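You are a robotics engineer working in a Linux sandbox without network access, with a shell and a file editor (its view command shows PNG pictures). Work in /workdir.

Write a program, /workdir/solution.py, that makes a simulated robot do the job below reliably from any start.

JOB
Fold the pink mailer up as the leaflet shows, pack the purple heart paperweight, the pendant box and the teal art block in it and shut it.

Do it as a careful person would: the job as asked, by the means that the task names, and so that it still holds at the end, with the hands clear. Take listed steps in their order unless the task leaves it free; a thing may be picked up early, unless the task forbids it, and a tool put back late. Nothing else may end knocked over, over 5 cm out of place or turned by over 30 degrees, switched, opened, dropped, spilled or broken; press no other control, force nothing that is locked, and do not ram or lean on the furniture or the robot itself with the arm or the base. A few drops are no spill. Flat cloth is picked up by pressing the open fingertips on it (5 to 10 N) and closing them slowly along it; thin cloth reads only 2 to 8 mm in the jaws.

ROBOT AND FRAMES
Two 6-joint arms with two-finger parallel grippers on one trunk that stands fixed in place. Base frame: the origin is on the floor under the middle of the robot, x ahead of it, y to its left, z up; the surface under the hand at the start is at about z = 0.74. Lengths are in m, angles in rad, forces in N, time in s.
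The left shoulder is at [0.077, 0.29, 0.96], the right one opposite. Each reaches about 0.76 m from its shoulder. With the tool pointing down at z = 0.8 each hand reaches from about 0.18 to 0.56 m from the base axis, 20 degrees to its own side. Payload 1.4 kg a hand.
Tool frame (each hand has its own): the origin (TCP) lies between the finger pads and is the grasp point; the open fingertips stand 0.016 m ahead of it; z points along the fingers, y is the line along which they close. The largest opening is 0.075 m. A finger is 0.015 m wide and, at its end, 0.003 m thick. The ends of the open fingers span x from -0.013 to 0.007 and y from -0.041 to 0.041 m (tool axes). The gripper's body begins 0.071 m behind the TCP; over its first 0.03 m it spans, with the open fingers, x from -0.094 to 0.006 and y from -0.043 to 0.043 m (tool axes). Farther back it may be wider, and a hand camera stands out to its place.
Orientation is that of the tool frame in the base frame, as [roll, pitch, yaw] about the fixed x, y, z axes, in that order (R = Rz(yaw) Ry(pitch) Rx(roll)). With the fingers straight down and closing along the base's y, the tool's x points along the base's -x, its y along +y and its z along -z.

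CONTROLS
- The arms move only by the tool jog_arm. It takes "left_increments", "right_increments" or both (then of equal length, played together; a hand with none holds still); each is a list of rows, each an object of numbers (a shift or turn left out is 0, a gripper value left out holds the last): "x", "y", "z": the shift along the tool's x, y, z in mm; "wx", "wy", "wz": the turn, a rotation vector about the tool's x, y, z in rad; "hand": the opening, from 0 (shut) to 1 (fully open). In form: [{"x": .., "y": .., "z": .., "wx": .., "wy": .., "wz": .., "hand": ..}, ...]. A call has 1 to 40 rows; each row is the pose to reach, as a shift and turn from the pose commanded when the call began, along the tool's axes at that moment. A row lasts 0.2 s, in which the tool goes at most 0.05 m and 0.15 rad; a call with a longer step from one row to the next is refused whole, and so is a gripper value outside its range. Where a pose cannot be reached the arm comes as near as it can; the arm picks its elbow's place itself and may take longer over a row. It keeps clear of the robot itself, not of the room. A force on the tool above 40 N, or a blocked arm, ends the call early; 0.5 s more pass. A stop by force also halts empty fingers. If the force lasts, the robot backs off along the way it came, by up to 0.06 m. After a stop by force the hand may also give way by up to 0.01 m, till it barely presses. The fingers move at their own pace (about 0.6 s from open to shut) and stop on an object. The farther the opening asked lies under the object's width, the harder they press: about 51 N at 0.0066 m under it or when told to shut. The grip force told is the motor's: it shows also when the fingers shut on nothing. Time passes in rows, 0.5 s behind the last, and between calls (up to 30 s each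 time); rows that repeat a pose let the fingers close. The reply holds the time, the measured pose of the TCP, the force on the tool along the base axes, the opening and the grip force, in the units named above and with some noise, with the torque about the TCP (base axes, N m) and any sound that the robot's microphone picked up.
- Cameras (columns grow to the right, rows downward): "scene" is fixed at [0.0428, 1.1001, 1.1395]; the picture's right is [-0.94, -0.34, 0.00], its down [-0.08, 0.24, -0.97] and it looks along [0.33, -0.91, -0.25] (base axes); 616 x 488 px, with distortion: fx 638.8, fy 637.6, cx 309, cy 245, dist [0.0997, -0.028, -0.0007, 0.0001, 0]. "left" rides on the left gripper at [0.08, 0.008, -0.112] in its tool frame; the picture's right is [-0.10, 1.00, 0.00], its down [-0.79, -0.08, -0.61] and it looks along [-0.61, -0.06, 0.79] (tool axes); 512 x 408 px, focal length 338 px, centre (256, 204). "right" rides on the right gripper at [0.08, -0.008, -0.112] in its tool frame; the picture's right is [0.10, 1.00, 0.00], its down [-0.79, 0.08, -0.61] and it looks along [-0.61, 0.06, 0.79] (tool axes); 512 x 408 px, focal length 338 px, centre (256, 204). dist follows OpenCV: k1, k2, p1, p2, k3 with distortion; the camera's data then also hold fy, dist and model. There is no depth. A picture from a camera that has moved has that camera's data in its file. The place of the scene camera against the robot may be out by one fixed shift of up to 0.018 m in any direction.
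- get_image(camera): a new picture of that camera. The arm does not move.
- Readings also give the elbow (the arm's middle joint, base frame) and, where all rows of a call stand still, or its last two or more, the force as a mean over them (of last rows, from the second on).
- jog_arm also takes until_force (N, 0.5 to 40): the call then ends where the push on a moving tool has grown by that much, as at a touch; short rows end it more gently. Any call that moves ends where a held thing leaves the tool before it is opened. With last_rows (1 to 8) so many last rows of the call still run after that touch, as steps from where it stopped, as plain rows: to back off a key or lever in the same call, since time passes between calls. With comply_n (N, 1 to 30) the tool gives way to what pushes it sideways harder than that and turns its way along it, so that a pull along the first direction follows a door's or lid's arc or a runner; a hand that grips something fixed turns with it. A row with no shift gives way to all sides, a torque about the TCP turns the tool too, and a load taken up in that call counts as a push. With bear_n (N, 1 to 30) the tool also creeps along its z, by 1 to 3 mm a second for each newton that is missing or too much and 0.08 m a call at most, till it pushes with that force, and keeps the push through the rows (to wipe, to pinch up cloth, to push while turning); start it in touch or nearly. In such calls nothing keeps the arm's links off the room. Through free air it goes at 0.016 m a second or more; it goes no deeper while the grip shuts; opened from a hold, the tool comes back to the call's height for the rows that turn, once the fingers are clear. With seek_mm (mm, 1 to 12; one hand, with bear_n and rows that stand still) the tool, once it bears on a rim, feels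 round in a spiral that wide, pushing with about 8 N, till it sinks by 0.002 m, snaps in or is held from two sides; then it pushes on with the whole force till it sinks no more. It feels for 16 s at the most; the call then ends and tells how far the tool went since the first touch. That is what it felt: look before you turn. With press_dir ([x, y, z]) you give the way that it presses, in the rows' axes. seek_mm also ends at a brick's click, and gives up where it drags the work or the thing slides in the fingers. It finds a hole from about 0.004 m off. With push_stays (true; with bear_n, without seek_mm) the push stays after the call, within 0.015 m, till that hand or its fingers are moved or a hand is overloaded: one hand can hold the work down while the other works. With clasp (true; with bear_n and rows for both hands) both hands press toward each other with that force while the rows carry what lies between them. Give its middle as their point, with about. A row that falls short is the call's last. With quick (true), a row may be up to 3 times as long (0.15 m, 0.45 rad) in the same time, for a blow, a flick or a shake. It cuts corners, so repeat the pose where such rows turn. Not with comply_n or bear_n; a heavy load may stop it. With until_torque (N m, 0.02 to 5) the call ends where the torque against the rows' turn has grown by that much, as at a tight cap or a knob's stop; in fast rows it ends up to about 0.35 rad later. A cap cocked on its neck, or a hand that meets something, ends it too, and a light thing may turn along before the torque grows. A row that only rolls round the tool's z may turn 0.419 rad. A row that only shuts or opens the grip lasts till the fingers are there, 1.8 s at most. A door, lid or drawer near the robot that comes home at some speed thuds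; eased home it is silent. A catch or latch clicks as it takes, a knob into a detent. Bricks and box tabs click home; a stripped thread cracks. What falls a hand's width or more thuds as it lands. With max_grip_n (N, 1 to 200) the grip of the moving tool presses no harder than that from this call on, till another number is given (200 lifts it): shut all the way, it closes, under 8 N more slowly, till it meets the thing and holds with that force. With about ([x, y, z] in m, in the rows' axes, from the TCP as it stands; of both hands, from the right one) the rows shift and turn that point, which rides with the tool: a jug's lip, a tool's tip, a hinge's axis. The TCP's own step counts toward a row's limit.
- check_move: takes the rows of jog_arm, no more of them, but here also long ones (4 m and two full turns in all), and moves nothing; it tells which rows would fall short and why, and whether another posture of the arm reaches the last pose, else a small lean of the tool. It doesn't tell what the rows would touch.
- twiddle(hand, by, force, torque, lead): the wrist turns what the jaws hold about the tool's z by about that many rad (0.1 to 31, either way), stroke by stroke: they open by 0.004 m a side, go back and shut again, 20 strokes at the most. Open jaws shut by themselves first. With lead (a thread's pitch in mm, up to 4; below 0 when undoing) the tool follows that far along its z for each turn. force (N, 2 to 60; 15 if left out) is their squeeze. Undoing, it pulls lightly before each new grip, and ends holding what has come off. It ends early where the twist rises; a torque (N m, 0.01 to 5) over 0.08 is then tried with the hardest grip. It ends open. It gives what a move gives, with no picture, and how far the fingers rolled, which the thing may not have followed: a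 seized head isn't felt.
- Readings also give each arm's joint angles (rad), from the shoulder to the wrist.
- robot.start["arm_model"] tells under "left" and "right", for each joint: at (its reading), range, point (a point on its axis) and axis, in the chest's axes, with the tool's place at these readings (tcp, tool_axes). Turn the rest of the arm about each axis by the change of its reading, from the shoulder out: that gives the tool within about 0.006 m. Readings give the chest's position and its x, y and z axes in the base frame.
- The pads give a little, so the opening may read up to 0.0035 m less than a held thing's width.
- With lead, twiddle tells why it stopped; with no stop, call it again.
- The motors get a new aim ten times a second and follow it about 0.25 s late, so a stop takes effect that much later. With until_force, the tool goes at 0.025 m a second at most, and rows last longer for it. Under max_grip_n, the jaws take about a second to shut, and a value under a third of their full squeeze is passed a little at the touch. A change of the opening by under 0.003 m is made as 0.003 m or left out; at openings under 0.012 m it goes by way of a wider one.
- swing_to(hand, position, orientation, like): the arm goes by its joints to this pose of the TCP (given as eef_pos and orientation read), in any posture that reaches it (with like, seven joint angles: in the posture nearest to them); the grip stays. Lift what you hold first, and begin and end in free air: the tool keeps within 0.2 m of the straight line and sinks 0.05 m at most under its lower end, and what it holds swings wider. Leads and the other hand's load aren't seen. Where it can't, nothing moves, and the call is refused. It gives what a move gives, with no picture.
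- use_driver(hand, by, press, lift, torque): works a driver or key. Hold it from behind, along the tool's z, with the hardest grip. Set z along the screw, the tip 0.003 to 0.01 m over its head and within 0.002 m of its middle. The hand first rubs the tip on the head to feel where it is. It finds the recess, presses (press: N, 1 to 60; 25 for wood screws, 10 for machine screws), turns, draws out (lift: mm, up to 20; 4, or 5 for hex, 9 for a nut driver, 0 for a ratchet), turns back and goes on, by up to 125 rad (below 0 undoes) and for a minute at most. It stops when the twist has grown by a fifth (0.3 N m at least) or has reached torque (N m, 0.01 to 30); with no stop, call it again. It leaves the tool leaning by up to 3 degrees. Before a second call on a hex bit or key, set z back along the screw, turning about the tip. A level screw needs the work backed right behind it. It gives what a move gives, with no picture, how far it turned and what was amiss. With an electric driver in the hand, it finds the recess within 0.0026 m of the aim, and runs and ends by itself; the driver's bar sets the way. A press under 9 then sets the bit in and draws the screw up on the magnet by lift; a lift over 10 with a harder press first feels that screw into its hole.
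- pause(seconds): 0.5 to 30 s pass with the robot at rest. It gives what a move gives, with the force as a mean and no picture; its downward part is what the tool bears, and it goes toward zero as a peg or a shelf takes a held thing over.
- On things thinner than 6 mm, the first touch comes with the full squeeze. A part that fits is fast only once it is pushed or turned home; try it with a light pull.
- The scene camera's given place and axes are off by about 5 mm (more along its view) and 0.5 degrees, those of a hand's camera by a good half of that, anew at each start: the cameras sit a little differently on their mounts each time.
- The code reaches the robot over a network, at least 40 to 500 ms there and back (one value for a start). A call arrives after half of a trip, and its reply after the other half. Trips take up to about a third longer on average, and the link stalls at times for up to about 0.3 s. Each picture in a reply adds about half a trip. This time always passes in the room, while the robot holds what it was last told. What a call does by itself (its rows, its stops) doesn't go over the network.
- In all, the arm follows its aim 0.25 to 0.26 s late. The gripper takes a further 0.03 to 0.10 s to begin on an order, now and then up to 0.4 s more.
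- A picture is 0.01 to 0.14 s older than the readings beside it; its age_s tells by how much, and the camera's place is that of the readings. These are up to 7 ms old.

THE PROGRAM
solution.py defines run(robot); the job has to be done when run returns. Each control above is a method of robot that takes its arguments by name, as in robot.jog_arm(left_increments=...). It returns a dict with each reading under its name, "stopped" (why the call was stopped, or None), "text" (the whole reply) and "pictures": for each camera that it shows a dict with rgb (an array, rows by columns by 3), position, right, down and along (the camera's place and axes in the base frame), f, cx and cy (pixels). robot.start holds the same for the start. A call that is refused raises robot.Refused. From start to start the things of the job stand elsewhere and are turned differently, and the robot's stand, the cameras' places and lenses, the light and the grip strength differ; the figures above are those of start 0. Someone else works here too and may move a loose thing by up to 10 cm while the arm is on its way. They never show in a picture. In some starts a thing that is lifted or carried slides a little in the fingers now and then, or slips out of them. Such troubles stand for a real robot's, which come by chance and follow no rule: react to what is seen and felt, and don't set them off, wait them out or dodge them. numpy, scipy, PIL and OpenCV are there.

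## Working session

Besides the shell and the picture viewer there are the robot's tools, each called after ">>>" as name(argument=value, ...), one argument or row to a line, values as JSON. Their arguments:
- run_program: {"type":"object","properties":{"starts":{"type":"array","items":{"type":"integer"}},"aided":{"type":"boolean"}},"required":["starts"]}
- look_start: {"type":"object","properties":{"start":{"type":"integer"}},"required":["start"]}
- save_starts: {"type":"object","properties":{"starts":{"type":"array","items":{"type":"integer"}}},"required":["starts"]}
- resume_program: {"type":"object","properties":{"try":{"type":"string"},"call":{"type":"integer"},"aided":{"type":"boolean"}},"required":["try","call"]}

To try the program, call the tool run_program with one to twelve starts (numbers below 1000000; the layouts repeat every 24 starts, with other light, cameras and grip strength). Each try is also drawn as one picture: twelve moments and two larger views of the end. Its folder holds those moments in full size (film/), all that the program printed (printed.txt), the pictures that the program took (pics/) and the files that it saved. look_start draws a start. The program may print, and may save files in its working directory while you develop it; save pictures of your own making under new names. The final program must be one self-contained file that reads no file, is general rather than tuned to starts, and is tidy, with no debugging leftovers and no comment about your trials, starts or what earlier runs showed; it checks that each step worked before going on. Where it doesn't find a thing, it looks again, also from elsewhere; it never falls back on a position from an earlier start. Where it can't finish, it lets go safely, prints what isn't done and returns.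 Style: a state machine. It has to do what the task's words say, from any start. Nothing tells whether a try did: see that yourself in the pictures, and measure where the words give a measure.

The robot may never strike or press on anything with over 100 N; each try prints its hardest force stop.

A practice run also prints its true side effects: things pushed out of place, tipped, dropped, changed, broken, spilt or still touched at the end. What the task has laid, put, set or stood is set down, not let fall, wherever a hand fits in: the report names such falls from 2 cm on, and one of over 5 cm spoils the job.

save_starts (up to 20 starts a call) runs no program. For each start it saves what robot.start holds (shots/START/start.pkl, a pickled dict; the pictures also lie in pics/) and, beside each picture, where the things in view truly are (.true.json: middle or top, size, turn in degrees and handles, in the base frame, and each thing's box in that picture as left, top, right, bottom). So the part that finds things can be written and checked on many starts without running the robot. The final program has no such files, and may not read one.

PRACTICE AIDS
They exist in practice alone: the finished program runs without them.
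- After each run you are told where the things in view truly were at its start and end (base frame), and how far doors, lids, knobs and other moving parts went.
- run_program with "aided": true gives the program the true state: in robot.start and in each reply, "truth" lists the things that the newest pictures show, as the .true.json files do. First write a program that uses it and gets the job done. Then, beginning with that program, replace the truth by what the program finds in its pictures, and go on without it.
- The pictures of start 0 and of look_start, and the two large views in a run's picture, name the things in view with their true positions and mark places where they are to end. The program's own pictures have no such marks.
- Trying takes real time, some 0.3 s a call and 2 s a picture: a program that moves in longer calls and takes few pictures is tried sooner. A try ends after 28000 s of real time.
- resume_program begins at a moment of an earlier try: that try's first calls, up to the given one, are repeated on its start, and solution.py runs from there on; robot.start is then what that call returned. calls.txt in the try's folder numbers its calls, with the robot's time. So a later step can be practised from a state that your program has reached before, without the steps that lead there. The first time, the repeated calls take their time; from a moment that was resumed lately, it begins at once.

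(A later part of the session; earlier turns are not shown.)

```bash
cd /workdir; cat s/vision.py s/calib.py
```

```text
class View:
    """A picture of a hand camera, with the joint readings at which it was taken."""

    def __init__(self, picture, arm):
        self.arm, self.gap = arm, arm.gap
        self.f, self.centre = picture['f'], np.array([picture['cx'], picture['cy']])
        axes = Rot.from_matrix(np.array([picture['right'], picture['down'], picture['along']]).T).as_matrix()
        self.q = arm.chain.ik(pose(axes, picture['position']) @ inv(MOUNT[arm.side]), arm.q)[0]
        self.sag = arm.sag(self.q)
        self.rgb = cv2.GaussianBlur(picture['rgb'].astype('f4'), (0, 0), .7)
        logs = np.log(cv2.GaussianBlur(self.rgb, (0, 0), .7) + 3)
        self.red, self.yellow = logs[..., 0] - logs[..., 1], logs[..., 1] - logs[..., 2]
        self.bright = self.rgb.max(2)
        self.pink = (self.red > .17) & (self.red < .7) & (self.yellow > -.13) & (self.yellow < .1 + .2 * self.red) & (self.bright > 45)
        self.blue = (self.red < -.04) & (self.red > -.33) & (self.yellow < .05) & (self.yellow > -.25) & (self.bright > 45)

    def camera(self, error=None):
        return self.arm.tool(self.q, error, self.sag) @ self.arm.mount(error)

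    def pixels(self, points):
        """Pixels of points in the camera's frame."""
        return points[..., :2] / np.maximum(points[..., 2:], 1e-3) * self.f + self.centre

    def project(self, points):
        return self.pixels(apply(inv(self.camera()), points))

    def on_plane(self, pixels, z):
        """Where the rays of these pixels meet the level plane at height z."""
        C = self.camera()
        pixels = np.asarray(pixels, float)
        rays = np.concatenate([(pixels - self.centre) / self.f, np.ones(pixels.shape[:-1] + (1,))], -1) @ C[:3, :3].T
        return C[:3, 3] + rays * ((z - C[2, 3]) / np.minimum(rays[..., 2:], -1e-3))


def sample(image, pixels, outside=0.):
    return map_coordinates(image, [pixels[..., 1], pixels[..., 0]], order=1, cval=outside, output=float)


def find_blank(view):
    """Rough place (x, y, yaw) of the flat blank on the table, and how well it matches."""
    cell, half = .005, 56
    xs, ys = np.arange(-.1, 1., cell), np.arange(-.6, .6, cell)
    grid = np.stack([*np.meshgrid(xs, ys), np.full((len(ys), len(xs)), TABLE)], -1)
    local = apply(inv(view.camera()), grid)
    evidence = sample(view.pink.astype('f4') - view.blue, view.pixels(local)) * (local[..., 2] > .05)
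    best = (-np.inf, None)
    for yaw in np.arange(0, 360, 4) * DEG:
        shape = np.zeros((2 * half + 1,) * 2, 'u1')
        for panel in PANELS.values():
            corners = panel[3] @ rot([0, 0, yaw])[:2, :2].T / cell + half
            cv2.fillPoly(shape, [np.round(corners).astype('i4')], 1)
        kernel = 2. * shape - cv2.dilate(shape, np.ones((11, 11)))
        score = cv2.filter2D(evidence.astype('f4'), -1, kernel.astype('f4'), borderType=cv2.BORDER_CONSTANT) / shape.sum()
        row, col = np.unravel_index(score.argmax(), score.shape)
        if score[row, col] > best[0]:
            best = score[row, col], np.array([xs[col], ys[row], yaw])
    return best[1], best[0]


def rim_edges(view, T, reach):
    """Where the picture turns from pink to table, across the rim of the blank at T in the camera's frame."""
    at = view.pixels(apply(T, RIM))
    along = view.pixels(apply(T, RIM + np.cross([0, 0, .001], RIM_NORMAL))) - at
    across = np.c_[along[:, 1], -along[:, 0]] / (np.linalg.norm(along, axis=1)[:, None] + 1e-9)
    across *= np.sign(((view.pixels(apply(T, RIM + .001 * RIM_NORMAL)) - at) * across).sum(1))[:, None]
    steps = np.arange(-reach - 3, reach + 3.1, .5)
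    probes = at[:, None] + steps[:, None] * across[:, None]
    redness = sample(view.rgb[..., 0] - view.rgb[..., 2], probes)
    framed = (sample(view.pink.astype('f4'), probes[:, :-12]) > .5) & (sample(view.blue.astype('f4'), probes[:, 12:]) > .5)
    drop = (redness[:, 4:-8] - redness[:, 8:-4]) * framed
    steps = steps[6:-6]
    k = np.clip(np.argmax(drop * np.exp(-.5 * (steps / reach) ** 2), 1), 1, len(steps) - 2)
    a, b, c = (drop[np.arange(len(k)), k + d] for d in (-1, 0, 1))
    good = (a > 0) & (c > 0) & (b >= a) & (b >= c) & (b > 8)
    offset = steps[k] + .25 * (a - c) / np.minimum(a - 2 * b + c, -1e-6)
    return RIM[good], (at + offset[:, None] * across)[good], across[good]


def nudge(x):
    return pose(rot(x[:3]), x[3:6])


def fit_blank(view, mailer):
    """Pose of the flat blank in the camera's frame and the weights of that measurement, or None."""
    T = inv(view.camera()) @ mailer
    for reach in (36, 28, 20, 12, 6, 3, 3):
        points, found, across = rim_edges(view, T, reach)
        if len(points) < 45:
            return None

        def gaps(x):
            return ((view.pixels(apply(nudge(x) @ T, points)) - found) * across).sum(1)

        fit = least_squares(lambda x: np.r_[gaps(x), x[:3] * reach * 3, x[3:] * reach * 100], np.zeros(6),
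                            loss='cauchy', f_scale=max(.5, reach / 6), max_nfev=12)
        T = nudge(fit.x) @ T
    rest = gaps(np.zeros(6))
    if np.median(np.abs(rest)) > .5:
        return None
    J = np.array([(gaps(d) - rest) / 1e-5 for d in np.eye(6) * 1e-5]).T
    spread = np.linalg.inv(J.T @ J / len(J) * 12 + np.eye(6)) * .3 ** 2 + np.diag([.001 ** 2] * 3 + [.0002 ** 2] * 3)
    return T, np.linalg.cholesky(np.linalg.inv(spread)).T


def apex(gap, sign):
    """The end of one finger as its camera sees it, in the tool's frame."""
    return np.array([.0045, sign * (gap / 2 + .0013), .016])


def find_apexes(views):
    """Pixels of both fingers' ends, from pictures taken at one opening."""
    view = views[0]
    image = np.percentile([v.bright for v in views], 70, axis=0).astype('f4')
    to_camera = inv(MOUNT[view.arm.side])
    found = []
    for sign in (1, -1):
        tip, root = view.pixels(apply(to_camera, apex(view.gap, sign) + [[0, 0, 0], [0, sign * .001, -.015]]))
        ahead = unit(tip - root)
        steps = np.arange(-26, 26, .25)
        grid = tip + np.stack(np.meshgrid(steps, steps), -1)
        patch = sample(image, grid)
        dark = patch < (np.percentile(patch, 5) + np.percentile(patch, 65)) / 2
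        _, labels, stats, _ = cv2.connectedComponentsWithStats(dark.astype('u1'))
        finger = grid[labels == 1 + stats[1:, cv2.CC_STAT_AREA].argmax()]
        lead = finger @ ahead
        end = finger[lead > lead.max() - 3].mean(0)
        found.append(end + ahead * (np.percentile(lead[lead > lead.max() - 3], 92) - end @ ahead))
    return np.array(found)


def viewing_pose(side, place, target, heading):
    """Tool pose that puts the camera at place, looking at target, with the picture's down towards heading."""
    along = unit(np.asarray(target) - place)
    down = np.array([np.cos(heading), np.sin(heading), 0])
    down = unit(down - along * (down @ along))
    return pose(np.array([np.cross(down, along), down, along]).T, place) @ inv(MOUNT[side])


def park_pose(side):
    return pose(DOWN, [.26, .36 if side == 'left' else -.36, .98])


def adjust(rig, sightings, place, apexes=()):
    """Fit both arms' errors and the blank's place to all sightings of it; return that place."""
    def misfit(x):
        errors = dict(zip(SIDES, x[3:].reshape(2, -1) * Arm.SPREAD))
        mailer = on_table(*(place + x[:3] * .01))
        parts = [x[3:]]
        for view, T, weights in sightings:
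            E = inv(view.camera(errors[view.arm.side])) @ mailer @ inv(T)
            e = weights @ np.r_[cv2.Rodrigues(E[:3, :3])[0].ravel(), E[:3, 3]]
            parts.append(e / (1 + e @ e / 30) ** .25)
        for view, pixels in apexes:
            tips = apply(inv(view.arm.mount(errors[view.arm.side])), [apex(view.gap, 1), apex(view.gap, -1)])
            e = (view.pixels(tips) - pixels).ravel() / .4
            parts.append(e / (1 + e @ e / 100) ** .25)
        return np.concatenate(parts)

    x = np.concatenate([np.zeros(3)] + [rig[side].error / Arm.SPREAD for side in SIDES])
    fit = least_squares(misfit, x, max_nfev=8)
    for side, error in zip(SIDES, fit.x[3:].reshape(2, -1)):
        rig[side].error = error * Arm.SPREAD
    print('adjust', len(sightings), round(fit.cost, 1))
    return place + fit.x[:3] * .01


def survey(rig):
    """Find the blank and calibrate both arms on it."""
    for side in SIDES:
        rig.swing(side, rig[side].solve(park_pose(side))[0])
    sightings, apexes, place = [], [], None
    for side, g in zip(SIDES, (1, -1)):
        arm = rig[side]
        rig.swing(side, arm.solve(pose(DOWN, [.3, g * .04, 1.]))[0])
        view = rig.look(side)
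        rough, score = find_blank(view)
        print(side, 'rough', rough, score)
        place = rough if place is None else place
        seen = fit_blank(view, on_table(*rough))
        if seen:
            sightings.append((view, *seen))
            place = adjust(rig, sightings, place, apexes)
        middle = apply(on_table(*place), [0, .03, 0])
        for dx, dy, z, heading in ((-.18, .0, .26, 0), (-.2, .16, .28, -.6), (-.05, .2, .27, -1.5), (-.1, .1, .36, -1.),
                                   (-.16, -.1, .3, .5), (-.06, -.12, .3, 1.3), (-.12, .05, .3, 1.), (.0, .1, .3, -1.7),
                                   (-.24, .05, .22, .0), (-.1, .0, .34, -.2)):
            T = viewing_pose(side, middle + [dx, g * dy, z], middle + [.04, 0, 0], g * heading)
            q, short = arm.solve(T, arm.chain.at)
            T = arm.tool(q)
            if short > .03 or T[2, 3] < TABLE + .08:
                continue
            try:
                rig.swing(side, np.clip(q, arm.chain.range[:, 0] + .03, arm.chain.range[:, 1] - .03))
            except rig.robot.Refused:
                continue
            view = rig.look(side)
            seen = fit_blank(view, on_table(*place))
            if seen:
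                sightings.append((view, *seen))
        views = [view for view, _, _ in sightings if view.arm is arm]
        apexes.append((views[0], find_apexes(views)))
        place = adjust(rig, sightings, place, apexes)
        rig.swing(side, arm.solve(park_pose(side), arm.chain.at)[0])
    return place, sightings
```

```bash
cd /workdir; cat build.py src/dev0.py mock.py geo.py; cat tools_log.py show.py
```

```text
#!/usr/bin/env python3
# build.py exp [run mark]
import sys, glob, pickle, base64, os
parts=[p for p in ['kin','arm','card','vision','calib','hand'] if os.path.exists(f'/workdir/src/{p}.py')]
s=''.join(open(f'/workdir/src/{p}.py').read() for p in parts)
open('/workdir/lib.py','w').write(s)
s+=open('/workdir/src/dev0.py').read()+open('/workdir/src/dev1.py').read()
if len(sys.argv)>2:
    d=sorted(glob.glob(f'/workdir/runs/{int(sys.argv[2]):03d}_*'))[0]; m=pickle.load(open(d+'/marks.pkl','rb'))[sys.argv[3]]
    s+=f"\nRESUME = {base64.b64encode(pickle.dumps(m))!r}\n"; print('resume',os.path.basename(d),m['n'])
else: s+="\nRESUME = None\n"
s+=open(f'/workdir/src/{sys.argv[1]}.py').read()
compile(s,'solution.py','exec'); open('/workdir/solution.py','w').write(s)


import pickle, base64
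np.set_printoptions(precision=1, suppress=True, linewidth=200)
SHORT = {'front wall': 'F', 'back wall': 'B', 'lid': 'lid', 'tuck flap': 'tuck', 'left front ear': 'feL', 'right front ear': 'feR', 'left back ear': 'beL', 'right back ear': 'beR',
         'left outer wall': 'oL', 'right outer wall': 'oR', 'left wall top': 'tL', 'right wall top': 'tR', 'left inner wall': 'iL', 'right inner wall': 'iR', 'left lid wing': 'wL', 'right lid wing': 'wR'}
ONLY = []
class Log:
    def __init__(self, robot, base=0):
        self.r = robot; self.start = robot.start; self.Refused = robot.Refused; self.log = [('start', {}, robot.start)]; self.n = base; self.last = robot.start; self.marks = {}
    def __getattr__(self, name):
        def call(**k):
            self.n += 1
            r = getattr(self.r, name)(**k); self.log.append((name, k, r)); self.last = r; r['n'] = self.n
            for line in r['text'].split('\n'):
                if 'sound' in line or 'heard' in line: print('   SOUND', self.n, line)
            if r['stopped']: print('   STOP', self.n, r['stopped'])
            return r
        return call
    def save(self):
        pickle.dump(self.log, open('log.pkl', 'wb')); pickle.dump(self.marks, open('marks.pkl', 'wb'))

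def mark(rig, name, **state):
    r = rig.robot
    r.marks[name] = dict(n=r.n, start={k: v for k, v in r.start.items() if k not in ('pictures', 'truth')},
                         arms={s: dict(error=a.error, aim=a.aim, aim_q=a.aim_q, hand=a.hand, q=a.q, gap=a.gap, force=a.force) for s, a in rig.arms.items()}, state=pickle.loads(pickle.dumps(state)))
    print('MARK', name, r.n)

def restore(robot):
    m = pickle.loads(base64.b64decode(RESUME)); robot = Log(robot, m['n']); robot.start = m['start']; rig = Rig(robot)
    for s in SIDES: rig[s].__dict__.update(m['arms'][s])
    return rig, m['state']

def truth(rig):
    T = {t['name']: t for t in rig.robot.last.get('truth', [])}
    a = ' '.join(f"{SHORT[n[12:]]}={t['now']:.1f}" for n, t in sorted(T.items()) if 'now' in t and abs(t['now']) > 1.6 and (not ONLY or SHORT[n[12:]] in ONLY))
    m = T.get('pink mailer')
    return a + (f" M={[round(v * 1000) for v in m['centre']]},{m['yaw']:.0f},t{m['tilt']:.0f}" if m else '')

def tell(rig, M, tag='', sides=SIDES, cams=(), on=(.002, 0, .016)):
    for c in cams:
        rig.robot.get_image(camera=c); rig.robot.log[-1][1]['tag'] = tag
    s = ''
    for side in sides:
        a = rig[side]; T = inv(M) @ a.loaded(); C = inv(M) @ a.target()
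        s += f" {side[0]}:{apply(T, on) * 1e3} d{(apply(T, [0, 0, .016]) - apply(C, [0, 0, .016])) * 1e3} P{M[:3, :3].T @ a.felt()} g{a.gap * 1e3:.1f}"
    print(rig.robot.n, tag, s, truth(rig))
# kinematic dry run of solution.py: catches reach errors. usage: ./py mock.py [start]
import sys, pickle, base64, runpy, numpy as np, os
os.chdir('/workdir/tmp')
G=runpy.run_path('/workdir/solution.py'); globals().update({k:G[k] for k in ('Chain','pose','rot','Rot','SIDES','read_pose','DEG')})
class Refused(Exception): pass
sys.path.insert(0,'/workdir'); import geo
class Mock:
    Refused=Refused
    def __init__(s):
        m=pickle.loads(base64.b64decode(G['RESUME'])); s.start=m['start']
        s.ch={a:Chain(s.start,a) for a in SIDES}; s.q={a:m['arms'][a]['aim_q'].copy() for a in SIDES}; s.hand={a:m['arms'][a]['hand'] for a in SIDES}
        s.arms={a:geo.Arm(s.start,a) for a in SIDES}
        for a in SIDES: s.arms[a].error=m['arms'][a]['error']
        s.T={a:s.ch[a].fk(s.q[a]) for a in SIDES}; s.rows=0
    def reply(s):
        d=geo.arm_clear(*[geo.arm_points(s.arms[a],s.q[a],s.hand[a]*.075) for a in SIDES])
        if d[0]<.025: print('   ! arms',round(d[0]*1e3),str(d[1]),str(d[2]))
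        for a in SIDES:
            m=geo.margins(s.arms[a],s.q[a])
            if m.min()<4: print('   ! joint',a,np.round(m))
        r=dict(text='',stopped=None,pictures={},truth=[],clock=s.rows*.2)
        for a in SIDES:
            T=s.T[a]; r[a+'_eef_pos']=T[:3,3]; r[a+'_orientation']=Rot.from_matrix(T[:3,:3]).as_euler('xyz'); r[a+'_joint angles']=np.insert(s.q[a],2,0)
            r[a+'_finger_force']=0; r[a+'_finger_gap']=s.hand[a]*.075; r[a+'_force']=[0,0,0]
        return r
    def jog_arm(s,left_increments=None,right_increments=None,**k):
        for a,rows in (('left',left_increments),('right',right_increments)):
            if not rows: continue
            T0=s.T[a]; s.rows+=len(rows)
            for w in rows:
                T=T0@pose(rot([w['wx'],w['wy'],w['wz']]),np.array([w['x'],w['y'],w['z']])/1e3)
                d=np.linalg.inv(s.T[a])@T; ang=np.linalg.norm(Rot.from_matrix(d[:3,:3]).as_rotvec())
                if np.linalg.norm(d[:3,3])>.05 or ang>.15: print('!!! LONG ROW',a,np.round(d[:3,3],3),round(ang,2))
                q,e1,e2=s.ch[a].ik(T,s.q[a])
                if e1>.001 or e2>.01: print('!!! SHORT',a,round(e1,4),round(e2,3),np.round(q/DEG))
                if np.abs(q-s.q[a]).max()>.4: print('!!! JUMP',a,np.round((q-s.q[a])/DEG))
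                s.q[a]=q; s.T[a]=T; s.hand[a]=w['hand']
        return s.reply()
    def swing_to(s,hand,position,orientation,like):
        s.q[hand]=np.array(like)[Chain.USED]; s.T[hand]=s.ch[hand].fk(s.q[hand]); return s.reply()
    def pause(s,seconds): return s.reply()
    def get_image(s,camera): return dict(text='',stopped=None,pictures={})
gl=G['run'].__globals__
gl['Rig'].look=lambda self,side: None
G['run'](Mock())
# offline clearance model
from lib import *
from scipy.spatial import cKDTree
def gripper_points(gap):
    P=[];tag=[]
    zs=np.r_[16,14,12,9,6,3,0,np.arange(-4,-61,-4)]
    for z in zs:
        xmin=np.interp(-z,[-16,0,20,40,52,60],[2,-15,-40,-63,-95,-95]); t=np.interp(-z,[-16,-14,0,10,20,40,52,60],[1.5,3,5,8,13,23,36,38])
        for g in (1,-1):
            for x in np.linspace(xmin,5,max(2,int((5-xmin)/5)+1)):
                for y in np.linspace(0,t,max(2,int(t/6)+1)): P.append((x,g*(gap*500+y),z)); tag.append('tip' if z>=0 else 'finger')
    for z in (-60,-72,-85):
        for x in np.linspace(-94,6,15):
            for y in np.linspace(-43,43,13): P.append((x,y,z)); tag.append('palm')
    for z in np.arange(-90,-176,-8):
        for a in np.arange(0,6.28,.3): P.append((-44+30*np.cos(a),30*np.sin(a),z)); tag.append('motor')
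    for x in np.arange(-14,80,6):
        for d in ((5,0),(-5,0),(0,5),(0,-5)): P.append((x,d[0],-112+d[1])); tag.append('stalk')
    for x in (74,88,102):
        for y in (-20,-10,0,10,20):
            for z in (-128,-116,-104): P.append((x,y,z)); tag.append('cam')
    return np.array(P)/1000,np.array(tag)
SPH=np.array([unit(v) for v in np.random.RandomState(0).randn(80,3)])
def arm_points(arm,q,gap):
    T=arm.tool(q); P,tag=gripper_points(gap); P=[apply(T,P)]; tag=list(tag)
    _,pts,ax=arm.chain.frames(q+arm.error[:6]); pts=apply(arm.base(arm.error),pts)
    for a,b,r,n in ((pts[1],pts[2],.04,'upper'),(pts[2],pts[3],.04,'fore'),(pts[3],pts[4],.04,'wrist'),(pts[4],pts[4]+ax[4]*.045,.035,'j5'),(pts[4],pts[4]-ax[4]*.03,.03,'j5')):
        for s in np.linspace(0,1,8): P.append(a+s*(b-a)+r*SPH); tag+=[n]*len(SPH)
    return np.vstack(P),np.array(tag)
def poly_dist(p2,outline):
    a=outline; b=np.roll(outline,-1,0); d=b-a
    t=np.clip(((p2[:,None]-a)*d).sum(-1)/(d*d).sum(-1),0,1)
    dist=np.linalg.norm(p2[:,None]-a-t[...,None]*d,axis=-1).min(1)
    x,y=p2[:,0:1],p2[:,1:2]
    ins=(((a[:,1]>y)!=(b[:,1]>y))&(x<(b[:,0]-a[:,0])*(y-a[:,1])/(b[:,1]-a[:,1]+1e-12)+a[:,0])).sum(1)%2==1
    return np.where(ins,0,dist)
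def panel_clear(P,tag,M,angles,skip=('tip',),limit=.012):
    out=[]; keep=~np.isin(tag,skip); P=P[keep]; tag=tag[keep]
    for n,T in panel_poses(angles).items():
        if n is None: continue
        L=apply(inv(M@T),P); near=np.abs(L[:,2]-.0015)<limit+.002
        if not near.any(): continue
        d=np.hypot(poly_dist(L[near,:2],PANELS[n][3]),np.maximum(np.abs(L[near,2]-.0015)-.0015,0))
        if d.min()<limit: out.append(f"{n}~{tag[near][d.argmin()]}:{d.min()*1e3:.0f}")
    z=P[:,2][~np.isin(tag,('upper',))]-TABLE
    if z.min()<limit: out.append(f"table~{tag[~np.isin(tag,('upper',))][z.argmin()]}:{z.min()*1e3:.0f}")
    return out
def arm_clear(A,B):
    d,i=cKDTree(B[0]).query(A[0]); k=d.argmin(); return d[k],A[1][k],B[1][i[k]]
def margins(arm,q): return np.minimum(q-arm.chain.range[:,0],arm.chain.range[:,1]-q)/DEG
def draw(sets,M,angles,out='tmp/m1.png',s=1100):
    im=np.full((520,1500,3),255,'u1'); Mi=inv(M)
    views=[((0,1),(250,330)),((1,2),(750,470)),((0,2),(1250,470))]
    for (i,j),(ox,oy) in views:
        def px(p): return np.c_[ox+s*p[:,i],oy-s*p[:,j]].astype('i4')
        for P,c in zip(sets,((200,80,0),(0,140,0))):
            u=px(apply(Mi,P)); ok=(np.abs(u[:,0]-ox)<248)&(u[:,1]>=0)&(u[:,1]<520); im[u[ok,1],u[ok,0]]=c
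        for n,T in panel_poses(angles).items():
            if n: cv2.polylines(im,[px(apply(T,np.c_[PANELS[n][3],np.full(len(PANELS[n][3]),.0015)]))],True,(120,60,255),1)
    cv2.imwrite(out,im)
def ideal_rig(start=0):
    import pickle
    class R: pass
    R.start=pickle.load(open(f'/workdir/shots/{start}/start.pkl','rb'))
    return Rig(R)
import pickle, glob, numpy as np, cv2, sys
from tools_mont import mont
def load(n):
    d=sorted(glob.glob(f'/workdir/runs/{int(n):03d}_*'))[0]
    return pickle.load(open(d+'/log.pkl','rb'))
def pics(log,cams=('left','right','scene')):
    return [(i,c,p,r) for i,(n,k,r) in enumerate(log) if isinstance(r,dict) for c,p in r.get('pictures',{}).items() if c in cams]
def bgr(p): return np.ascontiguousarray(p['rgb'][...,::-1])
# show.py run cam[,cam] [first last step] [scale cols]
from tools_log import *
L=load(sys.argv[1]); cams=sys.argv[2].split(','); a=[float(x) for x in sys.argv[3:]]+[0,9999,1,.75,4][len(sys.argv)-3:]
P=[p for p in pics(L,cams) if a[0]<=p[3].get('n',0)<=a[1] and p[0]>0][::int(a[2])]
mont([bgr(p[2]) for p in P],int(a[4]),'tmp/m1.png',a[3],[f"{p[3].get('n')} {L[p[0]][1].get('tag','')}" for p in P]); print(len(P))
```

```bash
cd /workdir; cat src/dev1.py; cat src/e17.py src/e18.py
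```

```text
def drag(rig, M, M2, pl, pr, N=9):
    F = {s: (Finger(rig, s, M, M[:3, :3].T @ lean([.6, -g, 0], 12), M[:3, :3].T @ Y), p) for s, g, p in (('left', 1, pl), ('right', -1, pr))}
    for f, p in F.values():
        f.swing(p + .06 * UP); f.go(p + .006 * UP)
    rig.play({s: f.rows([p + .003 * UP, p, p], [[0, 0, 0], [0, 0, -N / 2], [0, 0, -N]]) for s, (f, p) in F.items()})
    rows, push, end = {}, {}, {}
    for s, (f, p) in F.items():
        way = unit(apply(M2, p) - apply(M, p)); push[s] = -N * UP + .65 * N * way
        poses = [pose(p=apply(blend(M, M2, u), p) - apply(M, p)) @ f.pose(p) for u in np.linspace(0, 1, 14)]
        rows[s] = rig.rows(s, poses, 0., push[s]); end[s] = poses[-1]
    rig.play(rows)
    for k in range(2):
        for s, (f, p) in F.items():
            miss = (apply(end[s], f.on) - apply(rig[s].loaded(), f.on)) * [1, 1, 0]; side = push[s] * [1, 1, 0] + 150 * miss; push[s] = -N * UP + side * min(1, .8 * N / np.linalg.norm(side))
            print('  drag', s, miss * 1e3, push[s])
        rig.play({s: rig.rows(s, [end[s]] * 2, 0., push[s]) for s in SIDES})
    rig.play({s: rig.rows(s, [end[s]] * 2 + rig.line(s, [pose(p=[0, 0, .08]) @ end[s]], .12, end[s])) for s in SIDES})

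def park(rig, side):
    rig.swing(side, rig[side].solve(park_pose(side), rig[side].chain.at)[0])

def relook(rig, side, place):
    rig.swing(side, rig[side].solve(viewing_pose(side, [*(place[:2] + [-.12, .03]), TABLE + .3], apply(on_table(*place), [0, .05, 0]), 0), rig[side].chain.at)[0])
    view = rig.look(side)
    if not view: return place
    T = view.camera() @ fit_blank(view, on_table(*find_blank(view)[0]))[0]
    return np.array([T[0, 3], T[1, 3], np.arctan2(T[1, 0], T[0, 0])])

def hold(rig, side, M, p, pointing, closing, N=22, gap=0.):
    h = Finger(rig, side, M, pointing, closing, gap)
    h.swing(p + .05 * UP); h.go(p + .006 * UP); h.follow([p + .003 * UP, p, p, p], [[0, 0, -N * k] for k in (0, .33, .66, 1)]); tell(rig, M, 'hold', [side])
    return h

def pry(f, edge, inward, r, P, Fp, top, down=3, end=1):
    e = np.array([edge[0], edge[1], 0]); out = e - .004 * inward
    f.go(out + .03 * UP, out + .006 * UP)
    f.follow([out + .003 * UP, out, out], [[0, 0, 0], [0, 0, 0], [0, 0, -6]])
    e[2] = f.where()[2]
    f.follow([e - d * inward for d in (.004, .002, 0, 0, 0)], [-down * UP + P * k * inward for k in (0, .3, .6, 1, 1)])
    tell(f.rig, f.mailer, 'preload', [f.side], on=f.on)
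    aa = np.linspace(0, top * DEG, 6)[1:, None]
    t, n = inward * np.cos(aa) - UP * np.sin(aa), inward * np.sin(aa) + UP * np.cos(aa)
    f.follow(e + r * inward - r * t, P * t * np.linspace(1, end, 5)[:, None] + Fp * aa / aa[-1] * n)
    tell(f.rig, f.mailer, 'lifted', [f.side], [f.side], on=f.on)

LONG = {v: k for k, v in SHORT.items()}
def angle(rig, name, default=0.):
    for t in rig.robot.last.get('truth', []):
        if t['name'] == 'pink mailer ' + LONG[name]: return t['now']
    print('   (no truth for', name); return default

def catch(f, edge, inward, P, down=3):
    e = np.array([edge[0], edge[1], 0]); out = e - .004 * inward
    f.go(out + .03 * UP, out + .006 * UP)
    f.follow([out + .003 * UP, out, out], [[0, 0, 0], [0, 0, 0], [0, 0, -6]])
    e[2] = f.where()[2]
    f.follow([e - d * inward for d in (.004, .002, 0, 0, 0)], [-down * UP + P * k * inward for k in (0, .3, .6, 1, 1)])
    tell(f.rig, f.mailer, 'preload', [f.side], on=f.on)
    return f.where()

def true_place(rig, guess, off=(.0115, -.003, -.4 * DEG)):
    T = {t['name']: t for t in rig.robot.last.get('truth', [])}
    if 'pink mailer' not in T: return np.array(guess)
    m = T['pink mailer']; yaw = m['yaw'] * DEG
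    return np.array([*m['centre'][:2], yaw]) + off

def hook_point(th, L=.0585, deep=.009):
    "tip of an upright shut finger that holds a flap at th: (inward from the crease, up)"
    t = th * DEG; d = np.array([-np.cos(t), np.sin(t)]); n = np.array([-np.sin(t), -np.cos(t)])
    corner = L * d + .0015 * n + [0, .0015]
    a = np.array([corner[0] - .004, max(.004, corner[1] - deep)]); b = (L - deep) * d + .004 * n + [0, .0015]
    u = np.clip((th - 85) / 20, 0, 1)
    return a * (1 - u) + b * u

def raise_flap(f, edge, inward, r, P, th0, top, Fp=2.5):
    "pad against the lifted edge, tip on the table"
    e = np.array([edge[0], edge[1], 0]); crease = e + r * inward
    def at(th): return crease - r * np.cos(th * DEG) * inward + (r * np.sin(th * DEG) - r * np.sin(th0 * DEG) + .002) * UP
    f.go(at(th0) - .008 * inward + .02 * UP, at(th0) - .008 * inward)
    t0 = inward * np.cos(th0 * DEG) - UP * np.sin(th0 * DEG)
    f.follow([at(th0)] * 4, [P * k * t0 for k in (0, .5, 1, 1)])
    ths = np.linspace(th0, top, int((top - th0) / 6) + 2)[1:]; aa = ths[:, None] * DEG
    t, n = inward * np.cos(aa) - UP * np.sin(aa), inward * np.sin(aa) + UP * np.cos(aa)
    f.follow([at(th) for th in ths], P * t * np.clip((65 - ths[:, None]) / 35, 0, 1) + Fp * n)
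    tell(f.rig, f.mailer, 'raised', [f.side], [f.side], on=f.on)

def pinch_wall(rig, side, M, x=45, tilt=40, depth=20, th=90):
    g = 1 if side == 'right' else -1
    def at(th, d=depth): return M @ panel_poses({'front': th})['front'] @ hand_pose(mm(g * x, -110 + d, 1.5), [-g * np.sin(tilt * DEG), np.cos(tilt * DEG), 0], -g * UP, (.003, 0, .016))
    rig.swing(side, rig[side].solve(at(th, -40), rig[side].chain.at)[0]); rig.grip(side, .45)
    rig.move(side, at(th), speed=.08); rig.grip(side, 0., max_grip_n=40)
    tell(rig, M, 'pinched', [side])
    rig.play({side: rig.rows(side, [at(90)] * 2, 0., [0, 0, -6])})
    return at

def ear_point(name, th, d=31, s=35, off=7, **a):
    g = -1 if 'front' in name else 1; h = -1 if name[-1] == 'L' else 1
    return apply(panel_poses({**a, name: th})[name], mm(h * (85 + d), g * (51.5 + s), 1.5 - off))

def roll_pose(M, th, psi, tilt, gap, off, deep=14, y=-8, beta=20, h=-1):
    tag = 'L' if h < 0 else 'R'
    p = apply(panel_poses({'outer' + tag: th, 'top' + tag: psi / 2, 'inner' + tag: psi / 2})['inner' + tag], mm(h * (210.5 - deep), y, -off))
    z = rot(Y * h * tilt * DEG) @ lean(Y, beta); c = rot(Y * h * tilt * DEG) @ -X
    return M @ hand_pose(p, z, c, (.003, h * gap / 2, .016))

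def let_go(rig, side, gap=.03, back=.06):
    a = rig[side]; T = a.loaded()
    rig.play({side: rig.rows(side, [T] * 2)}); rig.grip(side, gap / .075); rig.move(side, T @ pose(p=[0, 0, -back]))

def fold_ear(rig, side, M, name, first, top=165, tilt=38, **a):
    h = -1 if side == 'left' else 1
    f = Finger(rig, side, M, lean([-h, .2, 0], tilt), -h * Y, 0)
    p = ear_point(name, first, **a); f.go(mm(h * 150, -60, 90), p + mm(h * 40, 0, 40), p + mm(h * 30, 0, 0), p)
    f.follow([ear_point(name, t, **a) for t in list(np.linspace(first, top, int((top - first) / 10) + 2)) + [top]])
    tell(rig, M, f'ear {top}', [side], [side]); rig.robot.pause(seconds=10)
    p = ear_point(name, 120, **a); f.go(p, p + mm(h * 20, 0, 50)); tell(rig, M, '   back', [], [side])

def roll(rig, side, M, held, beta=27, y=-12):
    h, other = (-1, 'right') if side == 'left' else (1, 'left')
    def rp(*a): return roll_pose(M, *a, y=y, beta=beta, h=h)
    def shift(T, *d): return M @ pose(p=mm(*d)) @ inv(M) @ T
    tilted = M @ hinge([-h * .088, 0, 0], Y, -h * 7 * DEG) @ inv(M) @ held
    T = rp(15, 0, 45, 0, 14)
    rig.swing(side, rig[side].solve(shift(T, h * 40, 0, 70), rig[side].chain.at)[0]); rig.grip(side, 0)
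    rig.move(other, held, tilted, speed=.05); tell(rig, M, 'tilted', [], [side])
    rig.move(side, shift(T, h * 40, 0, 0), T, speed=.08)
    rig.play({other: rig.rows(other, [blend(tilted, held, .5), held, held], 0., [[0, 0, 0], [0, 0, -3], [0, 0, -8]])}); tell(rig, M, 'under', [], [side])
    rig.play({side: rig.rows(side, [rp(t, 0, 45, 0, 2 + 14 * np.tan(max(0, 55 - t) * DEG)) for t in np.linspace(15, 90, 12)], 0.)})
    tell(rig, M, 'up', [], [side])
    for psis in ((10, 20, 30, 40, 50, 60, 70, 80, 90), (100, 110, 120, 130, 140), (150, 160, 170, 175, 175)):
        gaps = np.interp(psis, [0, 20, 80, 110, 140, 160, 175], [0, 0, .07, .065, .045, .03, .018])
        rig.play({side: rig.rows(side, [rp(90, p, np.interp(p, [0, 100, 130], [45, 8, 0]), g, 1) for p, g in zip(psis, gaps)], gaps / .075)})
        tell(rig, M, f'psi {psis[-1]}', [side], [side])

def press_roll(rig, side, M, N=12, y=-15, tilt=55):
    h = -1 if side == 'left' else 1
    f = Finger(rig, side, M, lean(-h * X, tilt), -h * Y, .04); p = mm(h * 85, y, 61)
    f.swing(p + mm(h * 25, 0, 50)); f.go(p + .006 * UP); f.follow([p + .002 * UP, p, p, p], [[0, 0, -N * k] for k in (0, .33, .66, 1)]); tell(rig, M, 'press', [side], [side])
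    def off(): f.follow([p] * 2); f.go(p + mm(h * 5, 0, 15), p + mm(h * 50, 0, 50))
    return off

def on_wing(M, h, w, tilt=55, lid=0, d=26, s=58, out=0):
    t = 'wingR' if h > 0 else 'wingL'
    return M @ panel_poses({'back': 90, 'lid': lid, t: w})[t] @ hand_pose(mm(h * (77 + d), 109.4 + s, 1.5), [-h * np.sin(tilt * DEG), -np.cos(tilt * DEG), 0], h * UP, (.003, 0, .016)) @ pose(p=[0, 0, -out])

def fold_wing(rig, side, M):
    h = -1 if side == 'left' else 1
    rig.swing(side, rig[side].solve(on_wing(M, h, 0, out=.06), rig[side].chain.at)[0]); rig.grip(side, .5)
    rig.move(side, on_wing(M, h, 0), speed=.08); rig.grip(side, 0, max_grip_n=30); tell(rig, M, 'wing pinched', [side], [side])
    rig.play({side: rig.rows(side, [on_wing(M, h, w) for w in np.linspace(0, 108, 16)] + [on_wing(M, h, 108)])}); tell(rig, M, 'wing 115', [side], [side, 'scene'])
    rig.play({side: rig.rows(side, [on_wing(M, h, w) for w in np.linspace(108, 60, 7)])}); rig.grip(side, .3)
    rig.move(side, on_wing(M, h, 60, out=.04)); tell(rig, M, 'wing free', [side], [side])
    gap = .036
    f = Finger(rig, side, M, lean(-h * X, 62), -h * Y, gap, (.003, 0, .016))
    f.go(mm(h * 135, 10, 115), mm(h * 115, 41, 105)); tell(rig, M, 'ready', [side], [side])
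    f.go(mm(h * 75, 41, 105), mm(h * 48, 41, 105), speed=.06); tell(rig, M, 'pushed', [side], [side, 'scene'])
    f.gap = 0; rig.play({side: f.rows([mm(h * 48, y, 105) for y in (43, 45, 47, 47)])}, max_grip_n=12); rig.take(rig.robot.pause(seconds=1)); tell(rig, M, 'squeezed', [side], [side])
    f.gap = gap; f.follow([mm(h * 48, y, 105) for y in (45, 43, 41, 41)]); f.go(mm(h * 125, 41, 110), speed=.08); tell(rig, M, 'free', [side], [side, 'scene'])

def on_tuck(la, tu, d=33, off=0., x=0):
    return apply(panel_poses({'back': 90, 'lid': la, 'tuck': tu})['tuck'], mm(x, 208.5 + d, -off))

def tuck_force(la, tu, m1, m2):
    J = np.array([on_tuck(la + 1, tu) - on_tuck(la, tu), on_tuck(la, tu + 1) - on_tuck(la, tu)])[:, 1:] / DEG
    return np.r_[0, np.linalg.solve(J, [m1, m2])]

def run(robot):
    rig, st = restore(robot); place = st['place']; ONLY[:] = 'lid tuck wL wR F'.split()
    try:
        rig.robot.get_image(camera='scene'); M0 = on_table(*place); place = true_place(rig, place); M = on_table(*place)
        f = Finger(rig, 'right', M0, lean(-X, 38), -Y, .04); f.follow([mm(85, -15, 61)] * 2); f.go(mm(95, -15, 80))
        press_roll(rig, 'right', M, 14)
        def P(p, u):
            z = [np.interp(u, [0, 1, 2], v) for v in ((1, .7, .6), (0, .2, .7), (-.55, -1, -.75))]
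            return M @ hand_pose(p - mm(20, 0, 0), z, Y, (.0035, 0, .016))
        def go(ways, pushes=(0, 0, 0), tag=''):
            rig.play({'left': rig.rows('left', [P(*w) for w in ways], 0., np.asarray(pushes) @ M[:3, :3].T)}); tell(rig, M, tag, ['left'], ['scene'])
        rig.move('left', P(mm(-110, 50, 150), 0), P(mm(-90, 85, 180), 0), P(mm(0, 85, 190), 0), hand=0); tell(rig, M, 'behind', ['left'], ['scene'])
        go([(on_tuck(la, -8, 33, np.interp(la, [0, 60], [15, 1])), np.interp(la, [10, 80], [0, 1])) for la in np.linspace(0, 80, 14)], tag='down 80')
        way = np.array([(80, -8, 1), (88, 0, 1), (87, 30, 1.2), (84, 58, 1.6), (80, 74, 1.9), (70, 89, 2), (60, 98, 2), (54, 105, 2), (54, 114, 2), (62, 112, 2), (67, 108, 2)], float)
        for a, b in zip(way[:-1], way[1:]):
            W = np.linspace(a, b, 4)[1:]
            push = [3.5 * unit(on_tuck(la, tu, off=-1) - on_tuck(la, tu)) * np.clip(tu / 30, .3, 1) for la, tu, _ in W]
            go([(on_tuck(la, tu), t) for la, tu, t in W], push, str(b))
        p = on_tuck(67, 108); go([(p + mm(0, -k, k / 2), 2) for k in (0, 8, 20)], tag='off'); mark(rig, 'tucked', place=place)
        def on_lid(la): return apply(panel_poses({'back': 90, 'lid': la})['lid'], mm(0, 195, 0))
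        rig.move('left', P(p + mm(0, -20, 50), 1.6), P(on_lid(58), 1))
        go([(on_lid(la), 1) for la in np.linspace(58, 90, 10)], [0, 0, -4], 'shut')
        go([(on_lid(90), 1)] * 3, [0, 0, -8], 'pressed'); rig.move('left', P(on_lid(90) + .05 * UP, 1)); tell(rig, M, 'free', [], ['scene', 'left'])
        rig.robot.pause(seconds=20); tell(rig, M, 'later', [], ['scene', 'left'])
    finally:
        rig.robot.save()

def run(robot):
    rig, st = restore(robot); place = st['place']; ONLY[:] = 'lid tuck F'.split()
    try:
        M0 = on_table(*place); rig.move('left', pose(p=[-.06, .03, .03]) @ rig['left'].target())
        f = Finger(rig, 'right', M0, lean(-X, 55), -Y, .04); f.follow([mm(85, -15, 61)] * 2); f.go(mm(95, -15, 80))
        rig.robot.get_image(camera='scene'); place = true_place(rig, place); M = on_table(*place)
        press_roll(rig, 'right', M, 20); tell(rig, M, 'start', [], ['scene']); la, tu = angle(rig, 'lid', 60), angle(rig, 'tuck', 19); mark(rig, 'bent', place=place)
        def P(p, z): return M @ hand_pose(p, z, Y, (.0035, 0, .016))
        def go(points, z, pushes=(0, 0, 0), tag=''):
            rig.play({'left': rig.rows('left', [P(p, z) for p in points], 0., np.asarray(pushes) @ M[:3, :3].T)}); tell(rig, M, tag, ['left'], ['scene'])
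        z = [.45, .35, -1]; H = mm(-20, 50, 59.5); tip = on_tuck(la, tu, 53.5, -1.5, -20); way = unit(H - tip); below = mm(0, -8, -18)
        rig.move('left', P(tip + below - .02 * way, z))
        R = np.linalg.norm(H - tip); last = R + .01
        for r in (.135, .12, .105, .088):
            go([H - k * way + below for k in np.linspace(last, r, 5)], z, 3 * way, f'r {r}'); last = r
        go([H - k * way + below for k in np.linspace(last, .15, 6)], z, tag='back'); mark(rig, 'creased', place=place)
        la, tu = angle(rig, 'lid', 45), angle(rig, 'tuck', 60); z = [.6, .7, -.75]
        rig.move('left', P(on_tuck(la, tu, 30, 25, -20), z))
        way = np.array([(la, tu), (la + 4, 80), (52, 100), (54, 114), (62, 112), (68, 108)], float)
        for a, b in zip(way[:-1], way[1:]):
            W = np.linspace(a, b, 5)[1:]
            push = [3.5 * unit(on_tuck(l, t, off=-1) - on_tuck(l, t)) * np.clip((t - tu) / 30, .3, 1) for l, t in W]
            go([on_tuck(l, t, 30, 0, -20) for l, t in W], z, push, str(b))
        p = on_tuck(68, 108, 30, 0, -20); go([p + mm(0, -k, k / 2) for k in (0, 8, 20)], z, tag='off'); mark(rig, 'tucked', place=place)
        def on_lid(la): return apply(panel_poses({'back': 90, 'lid': la})['lid'], mm(-20, 195, 0))
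        rig.move('left', P(p + mm(0, -20, 50), z), P(on_lid(58), [.7, .2, -1])); z = [.7, .2, -1]
        go([on_lid(la) for la in np.linspace(58, 90, 10)], z, [0, 0, -4], 'shut')
        go([on_lid(90)] * 3, z, [0, 0, -8], 'pressed'); rig.move('left', P(on_lid(90) + .05 * UP, z)); tell(rig, M, 'free', [], ['scene', 'left'])
        rig.robot.pause(seconds=20); tell(rig, M, 'later', [], ['scene', 'left'])
    finally:
        rig.robot.save()
```

```bash
cd /workdir; cat tmp/lay.py; ./py tmp/lay.py | head -40; ls runs | tail -3; ls runs/044*; cat shots/0/pics/000_scene.true.json | head -c 1500
```

```text
from lib import *
import json, glob
S=330; tiles=[]
for k in range(24):
    T={}
    for f in glob.glob(f'/workdir/shots/{k}/pics/*.true.json'):
        d=json.load(open(f)); d=d if isinstance(d,list) else d.get('things',d)
        for t in d: T[t['name']]=t
    im=np.full((230,330,3),255,'u1')
    def px(p): p=np.atleast_2d(p); return np.c_[150-p[:,1]*S,280-p[:,0]*S].astype('i4')
    m=T['pink mailer']
    for M,c in ((on_table(.38,0,-90*DEG),(200,200,200)),(on_table(*m['centre'][:2],m['yaw']*DEG),(120,60,255))):
        for P in PANELS.values(): cv2.polylines(im,[px(apply(M,np.c_[P[3],np.zeros(len(P[3]))]))],True,c,1)
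    for n,t in T.items():
        if n.startswith('pink mailer') or 'size' not in t: continue
        c={'purple heart paperweight':(160,0,130),'pendant box':(0,0,0),'teal art block':(150,150,0)}.get(n,(0,160,0))
        b=np.array([[1,1,0],[1,-1,0],[-1,-1,0],[-1,1,0]])*np.array(t['size'])/2
        cv2.polylines(im,[px(apply(on_table(*t['centre'][:2],t['yaw']*DEG),b))],True,c,2 if c!=(0,160,0) else 1)
    cv2.putText(im,str(k),(4,16),0,.5,(0,0,0)); cv2.rectangle(im,(0,0),(329,229),(0,0,0)); tiles.append(im)
    print(k,[(n[:5],np.round(np.array(T[n]['centre'][:2]),2).tolist()) for n in ('pink mailer','purple heart paperweight','pendant box','teal art block') if n in T],m['yaw'])
cv2.imwrite('tmp/m1.png',np.vstack([np.hstack(tiles[i*5:i*5+5]+[np.full((230,330,3),255,'u1')]*(5-len(tiles[i*5:i*5+5]))) for i in range(5)]))
print({n:t.get('size') for n,t in T.items() if not n.startswith('pink mailer ')})
0 [('pink ', [0.4, -0.06]), ('purpl', [0.48, 0.29]), ('penda', [0.69, 0.12]), ('teal ', [0.44, -0.41])] -68.0
1 [('pink ', [0.47, -0.02]), ('purpl', [0.37, 0.23]), ('penda', [0.62, 0.16]), ('teal ', [0.36, -0.28])] -97.0
2 [('pink ', [0.33, -0.01]), ('purpl', [0.4, 0.27]), ('penda', [0.57, 0.1]), ('teal ', [0.36, -0.29])] -105.0
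3 [('pink ', [0.36, 0.04]), ('purpl', [0.34, 0.29]), ('penda', [0.49, 0.29]), ('teal ', [0.43, -0.19])] -92.0
4 [('pink ', [0.38, -0.06]), ('purpl', [0.48, 0.2]), ('penda', [0.63, 0.2]), ('teal ', [0.35, -0.32])] -97.0
5 [('pink ', [0.28, 0.03]), ('purpl', [0.25, 0.29]), ('penda', [0.53, 0.16]), ('teal ', [0.4, -0.3])] -96.0
6 [('pink ', [0.46, -0.01]), ('purpl', [0.54, 0.26]), ('penda', [0.59, 0.19]), ('teal ', [0.39, -0.34])] -82.0
7 [('pink ', [0.34, -0.09]), ('purpl', [0.32, 0.24]), ('penda', [0.51, 0.23]), ('teal ', [0.31, -0.3])] -71.0
8 [('pink ', [0.47, -0.09]), ('purpl', [0.43, 0.24]), ('penda', [0.68, 0.12]), ('teal ', [0.35, -0.34])] -69.0
9 [('pink ', [0.48, -0.05]), ('purpl', [0.38, 0.25]), ('penda', [0.61, 0.2]), ('teal ', [0.35, -0.26])] -79.0
10 [('pink ', [0.4, 0.03]), ('purpl', [0.35, 0.28]), ('penda', [0.57, 0.26]), ('teal ', [0.35, -0.35])] -100.0
11 [('pink ', [0.42, 0.03]), ('purpl', [0.61, 0.15]), ('penda', [0.4, 0.26]), ('teal ', [0.41, -0.31])] -115.0
12 [('pink ', [0.41, -0.05]), ('purpl', [0.34, 0.13]), ('penda', [0.61, 0.16]), ('teal ', [0.39, -0.35])] -93.0
13 [('pink ', [0.36, -0.12]), ('purpl', [0.36, 0.19]), ('penda', [0.71, 0.13]), ('teal ', [0.35, -0.42])] -74.0
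14 [('pink ', [0.47, 0.01]), ('purpl', [0.43, 0.23]), ('penda', [0.68, 0.11]), ('teal ', [0.47, -0.48])] 123.0
15 [('pink ', [0.41, -0.05]), ('purpl', [0.58, 0.2]), ('penda', [0.48, 0.23]), ('teal ', [0.5, -0.33])] -73.0
16 [('pink ', [0.48, -0.12]), ('purpl', [0.31, 0.2]), ('penda', [0.62, 0.1]), ('teal ', [0.39, -0.35])] -84.0
17 [('pink ', [0.48, -0.02]), ('purpl', [0.34, 0.23]), ('penda', [0.49, 0.25]), ('teal ', [0.33, -0.24])] -67.0
18 [('pink ', [0.42, -0.03]), ('purpl', [0.47, 0.28]), ('penda', [0.6, 0.21]), ('teal ', [0.45, -0.34])] -69.0
19 [('pink ', [0.36, -0.11]), ('purpl', [0.51, 0.23]), ('penda', [0.37, 0.14]), ('teal ', [0.38, -0.37])] -57.0
20 [('pink ', [0.44, -0.06]), ('purpl', [0.71, 0.21]), ('penda', [0.5, 0.21]), ('teal ', [0.48, -0.4])] -71.0
21 [('pink ', [0.42, -0.1]), ('purpl', [0.33, 0.22]), ('penda', [0.5, 0.12]), ('teal ', [0.42, -0.44])] -85.0
22 [('pink ', [0.41, 0.01]), ('purpl', [0.48, 0.34]), ('penda', [0.47, 0.24]), ('teal ', [0.46, -0.33])] -71.0
23 [('pink ', [0.4, -0.12]), ('purpl', [0.42, 0.2]), ('penda', [0.55, 0.04]), ('teal ', [0.43, -0.37])] -106.0
{'pink mailer': [0.176, 0.103, 0.003], 'purple heart paperweight': [0.055, 0.05, 0.016], 'pendant box': [0.045, 0.055, 0.016], 'teal art block': [0.045, 0.045, 0.016]}
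042_start0
043_start0
044_start0
calls.txt
film
film.png
log.pkl
marks.pkl
pics
printed.txt
solution.py
{"time_s": 0.0, "things": [{"name": "pink mailer", "centre": [0.405, -0.06, 0.741], "size": [0.176, 0.103, 0.003], "yaw": -68.0, "tilt": 0, "foot_top_z": [0.74, 0.743], "box": [311, 274, 370, 303]}, {"name": "purple heart paperweight", "centre": [0.484, 0.293, 0.748], "size": [0.055, 0.05, 0.016], "yaw": 101.0, "tilt": 0, "foot_top_z": [0.74, 0.756], "box": [204, 335, 239, 358]}, {"name": "pink mailer inside", "top": [0.408, -0.058, 0.743], "size": [0.132, 0.076], "yaw": -68.0}, {"name": "pendant box", "centre": [0.691, 0.121, 0.748], "size": [0.045, 0.055, 0.016], "yaw": 87.0, "tilt": 0, "foot_top_z": [0.74, 0.756], "box": [144, 287, 184, 306]}, {"name": "teal art block", "centre": [0.436, -0.408, 0.748], "size": [0.045, 0.045, 0.016], "yaw": 35.0, "tilt": 0, "foot_top_z": [0.74, 0.756], "box": [357, 236, 380, 248]}, {"name": "pink mailer front wall", "centre": [0.33, -0.089, 0.741], "moves": "turns", "axis": [-0.37, 0.93, 0.0], "pivot": [0.357, -0.079, 0.741], "now": 0.0, "shut_open": [90.0, 0.0], "box": [360, 274, 401, 302]}, {"name": "pink mailer right front ear", "centre": [0.371, -0.189, 0.741], "handles": [[0.381, -0.203, 0.741]], "moves": "turns", "axis": [-0.93, -0.37, 0.0], "pivot": [0.361, -0.169, 0.741], "now": -0.0, "shut_open": [90.0, 0.0], "box": [359, 267, 385, 274]}, {"name": "pink mailer left inner wall", "centre": [0.337, 0.109, 0.741], "handles": [[0.33, 0.128, 0.741]], "moves": "turns", "axis": [0.93, 0.37, 0.0], "pivot": [0.348, 0.083, 0.741], "now": -0.
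```

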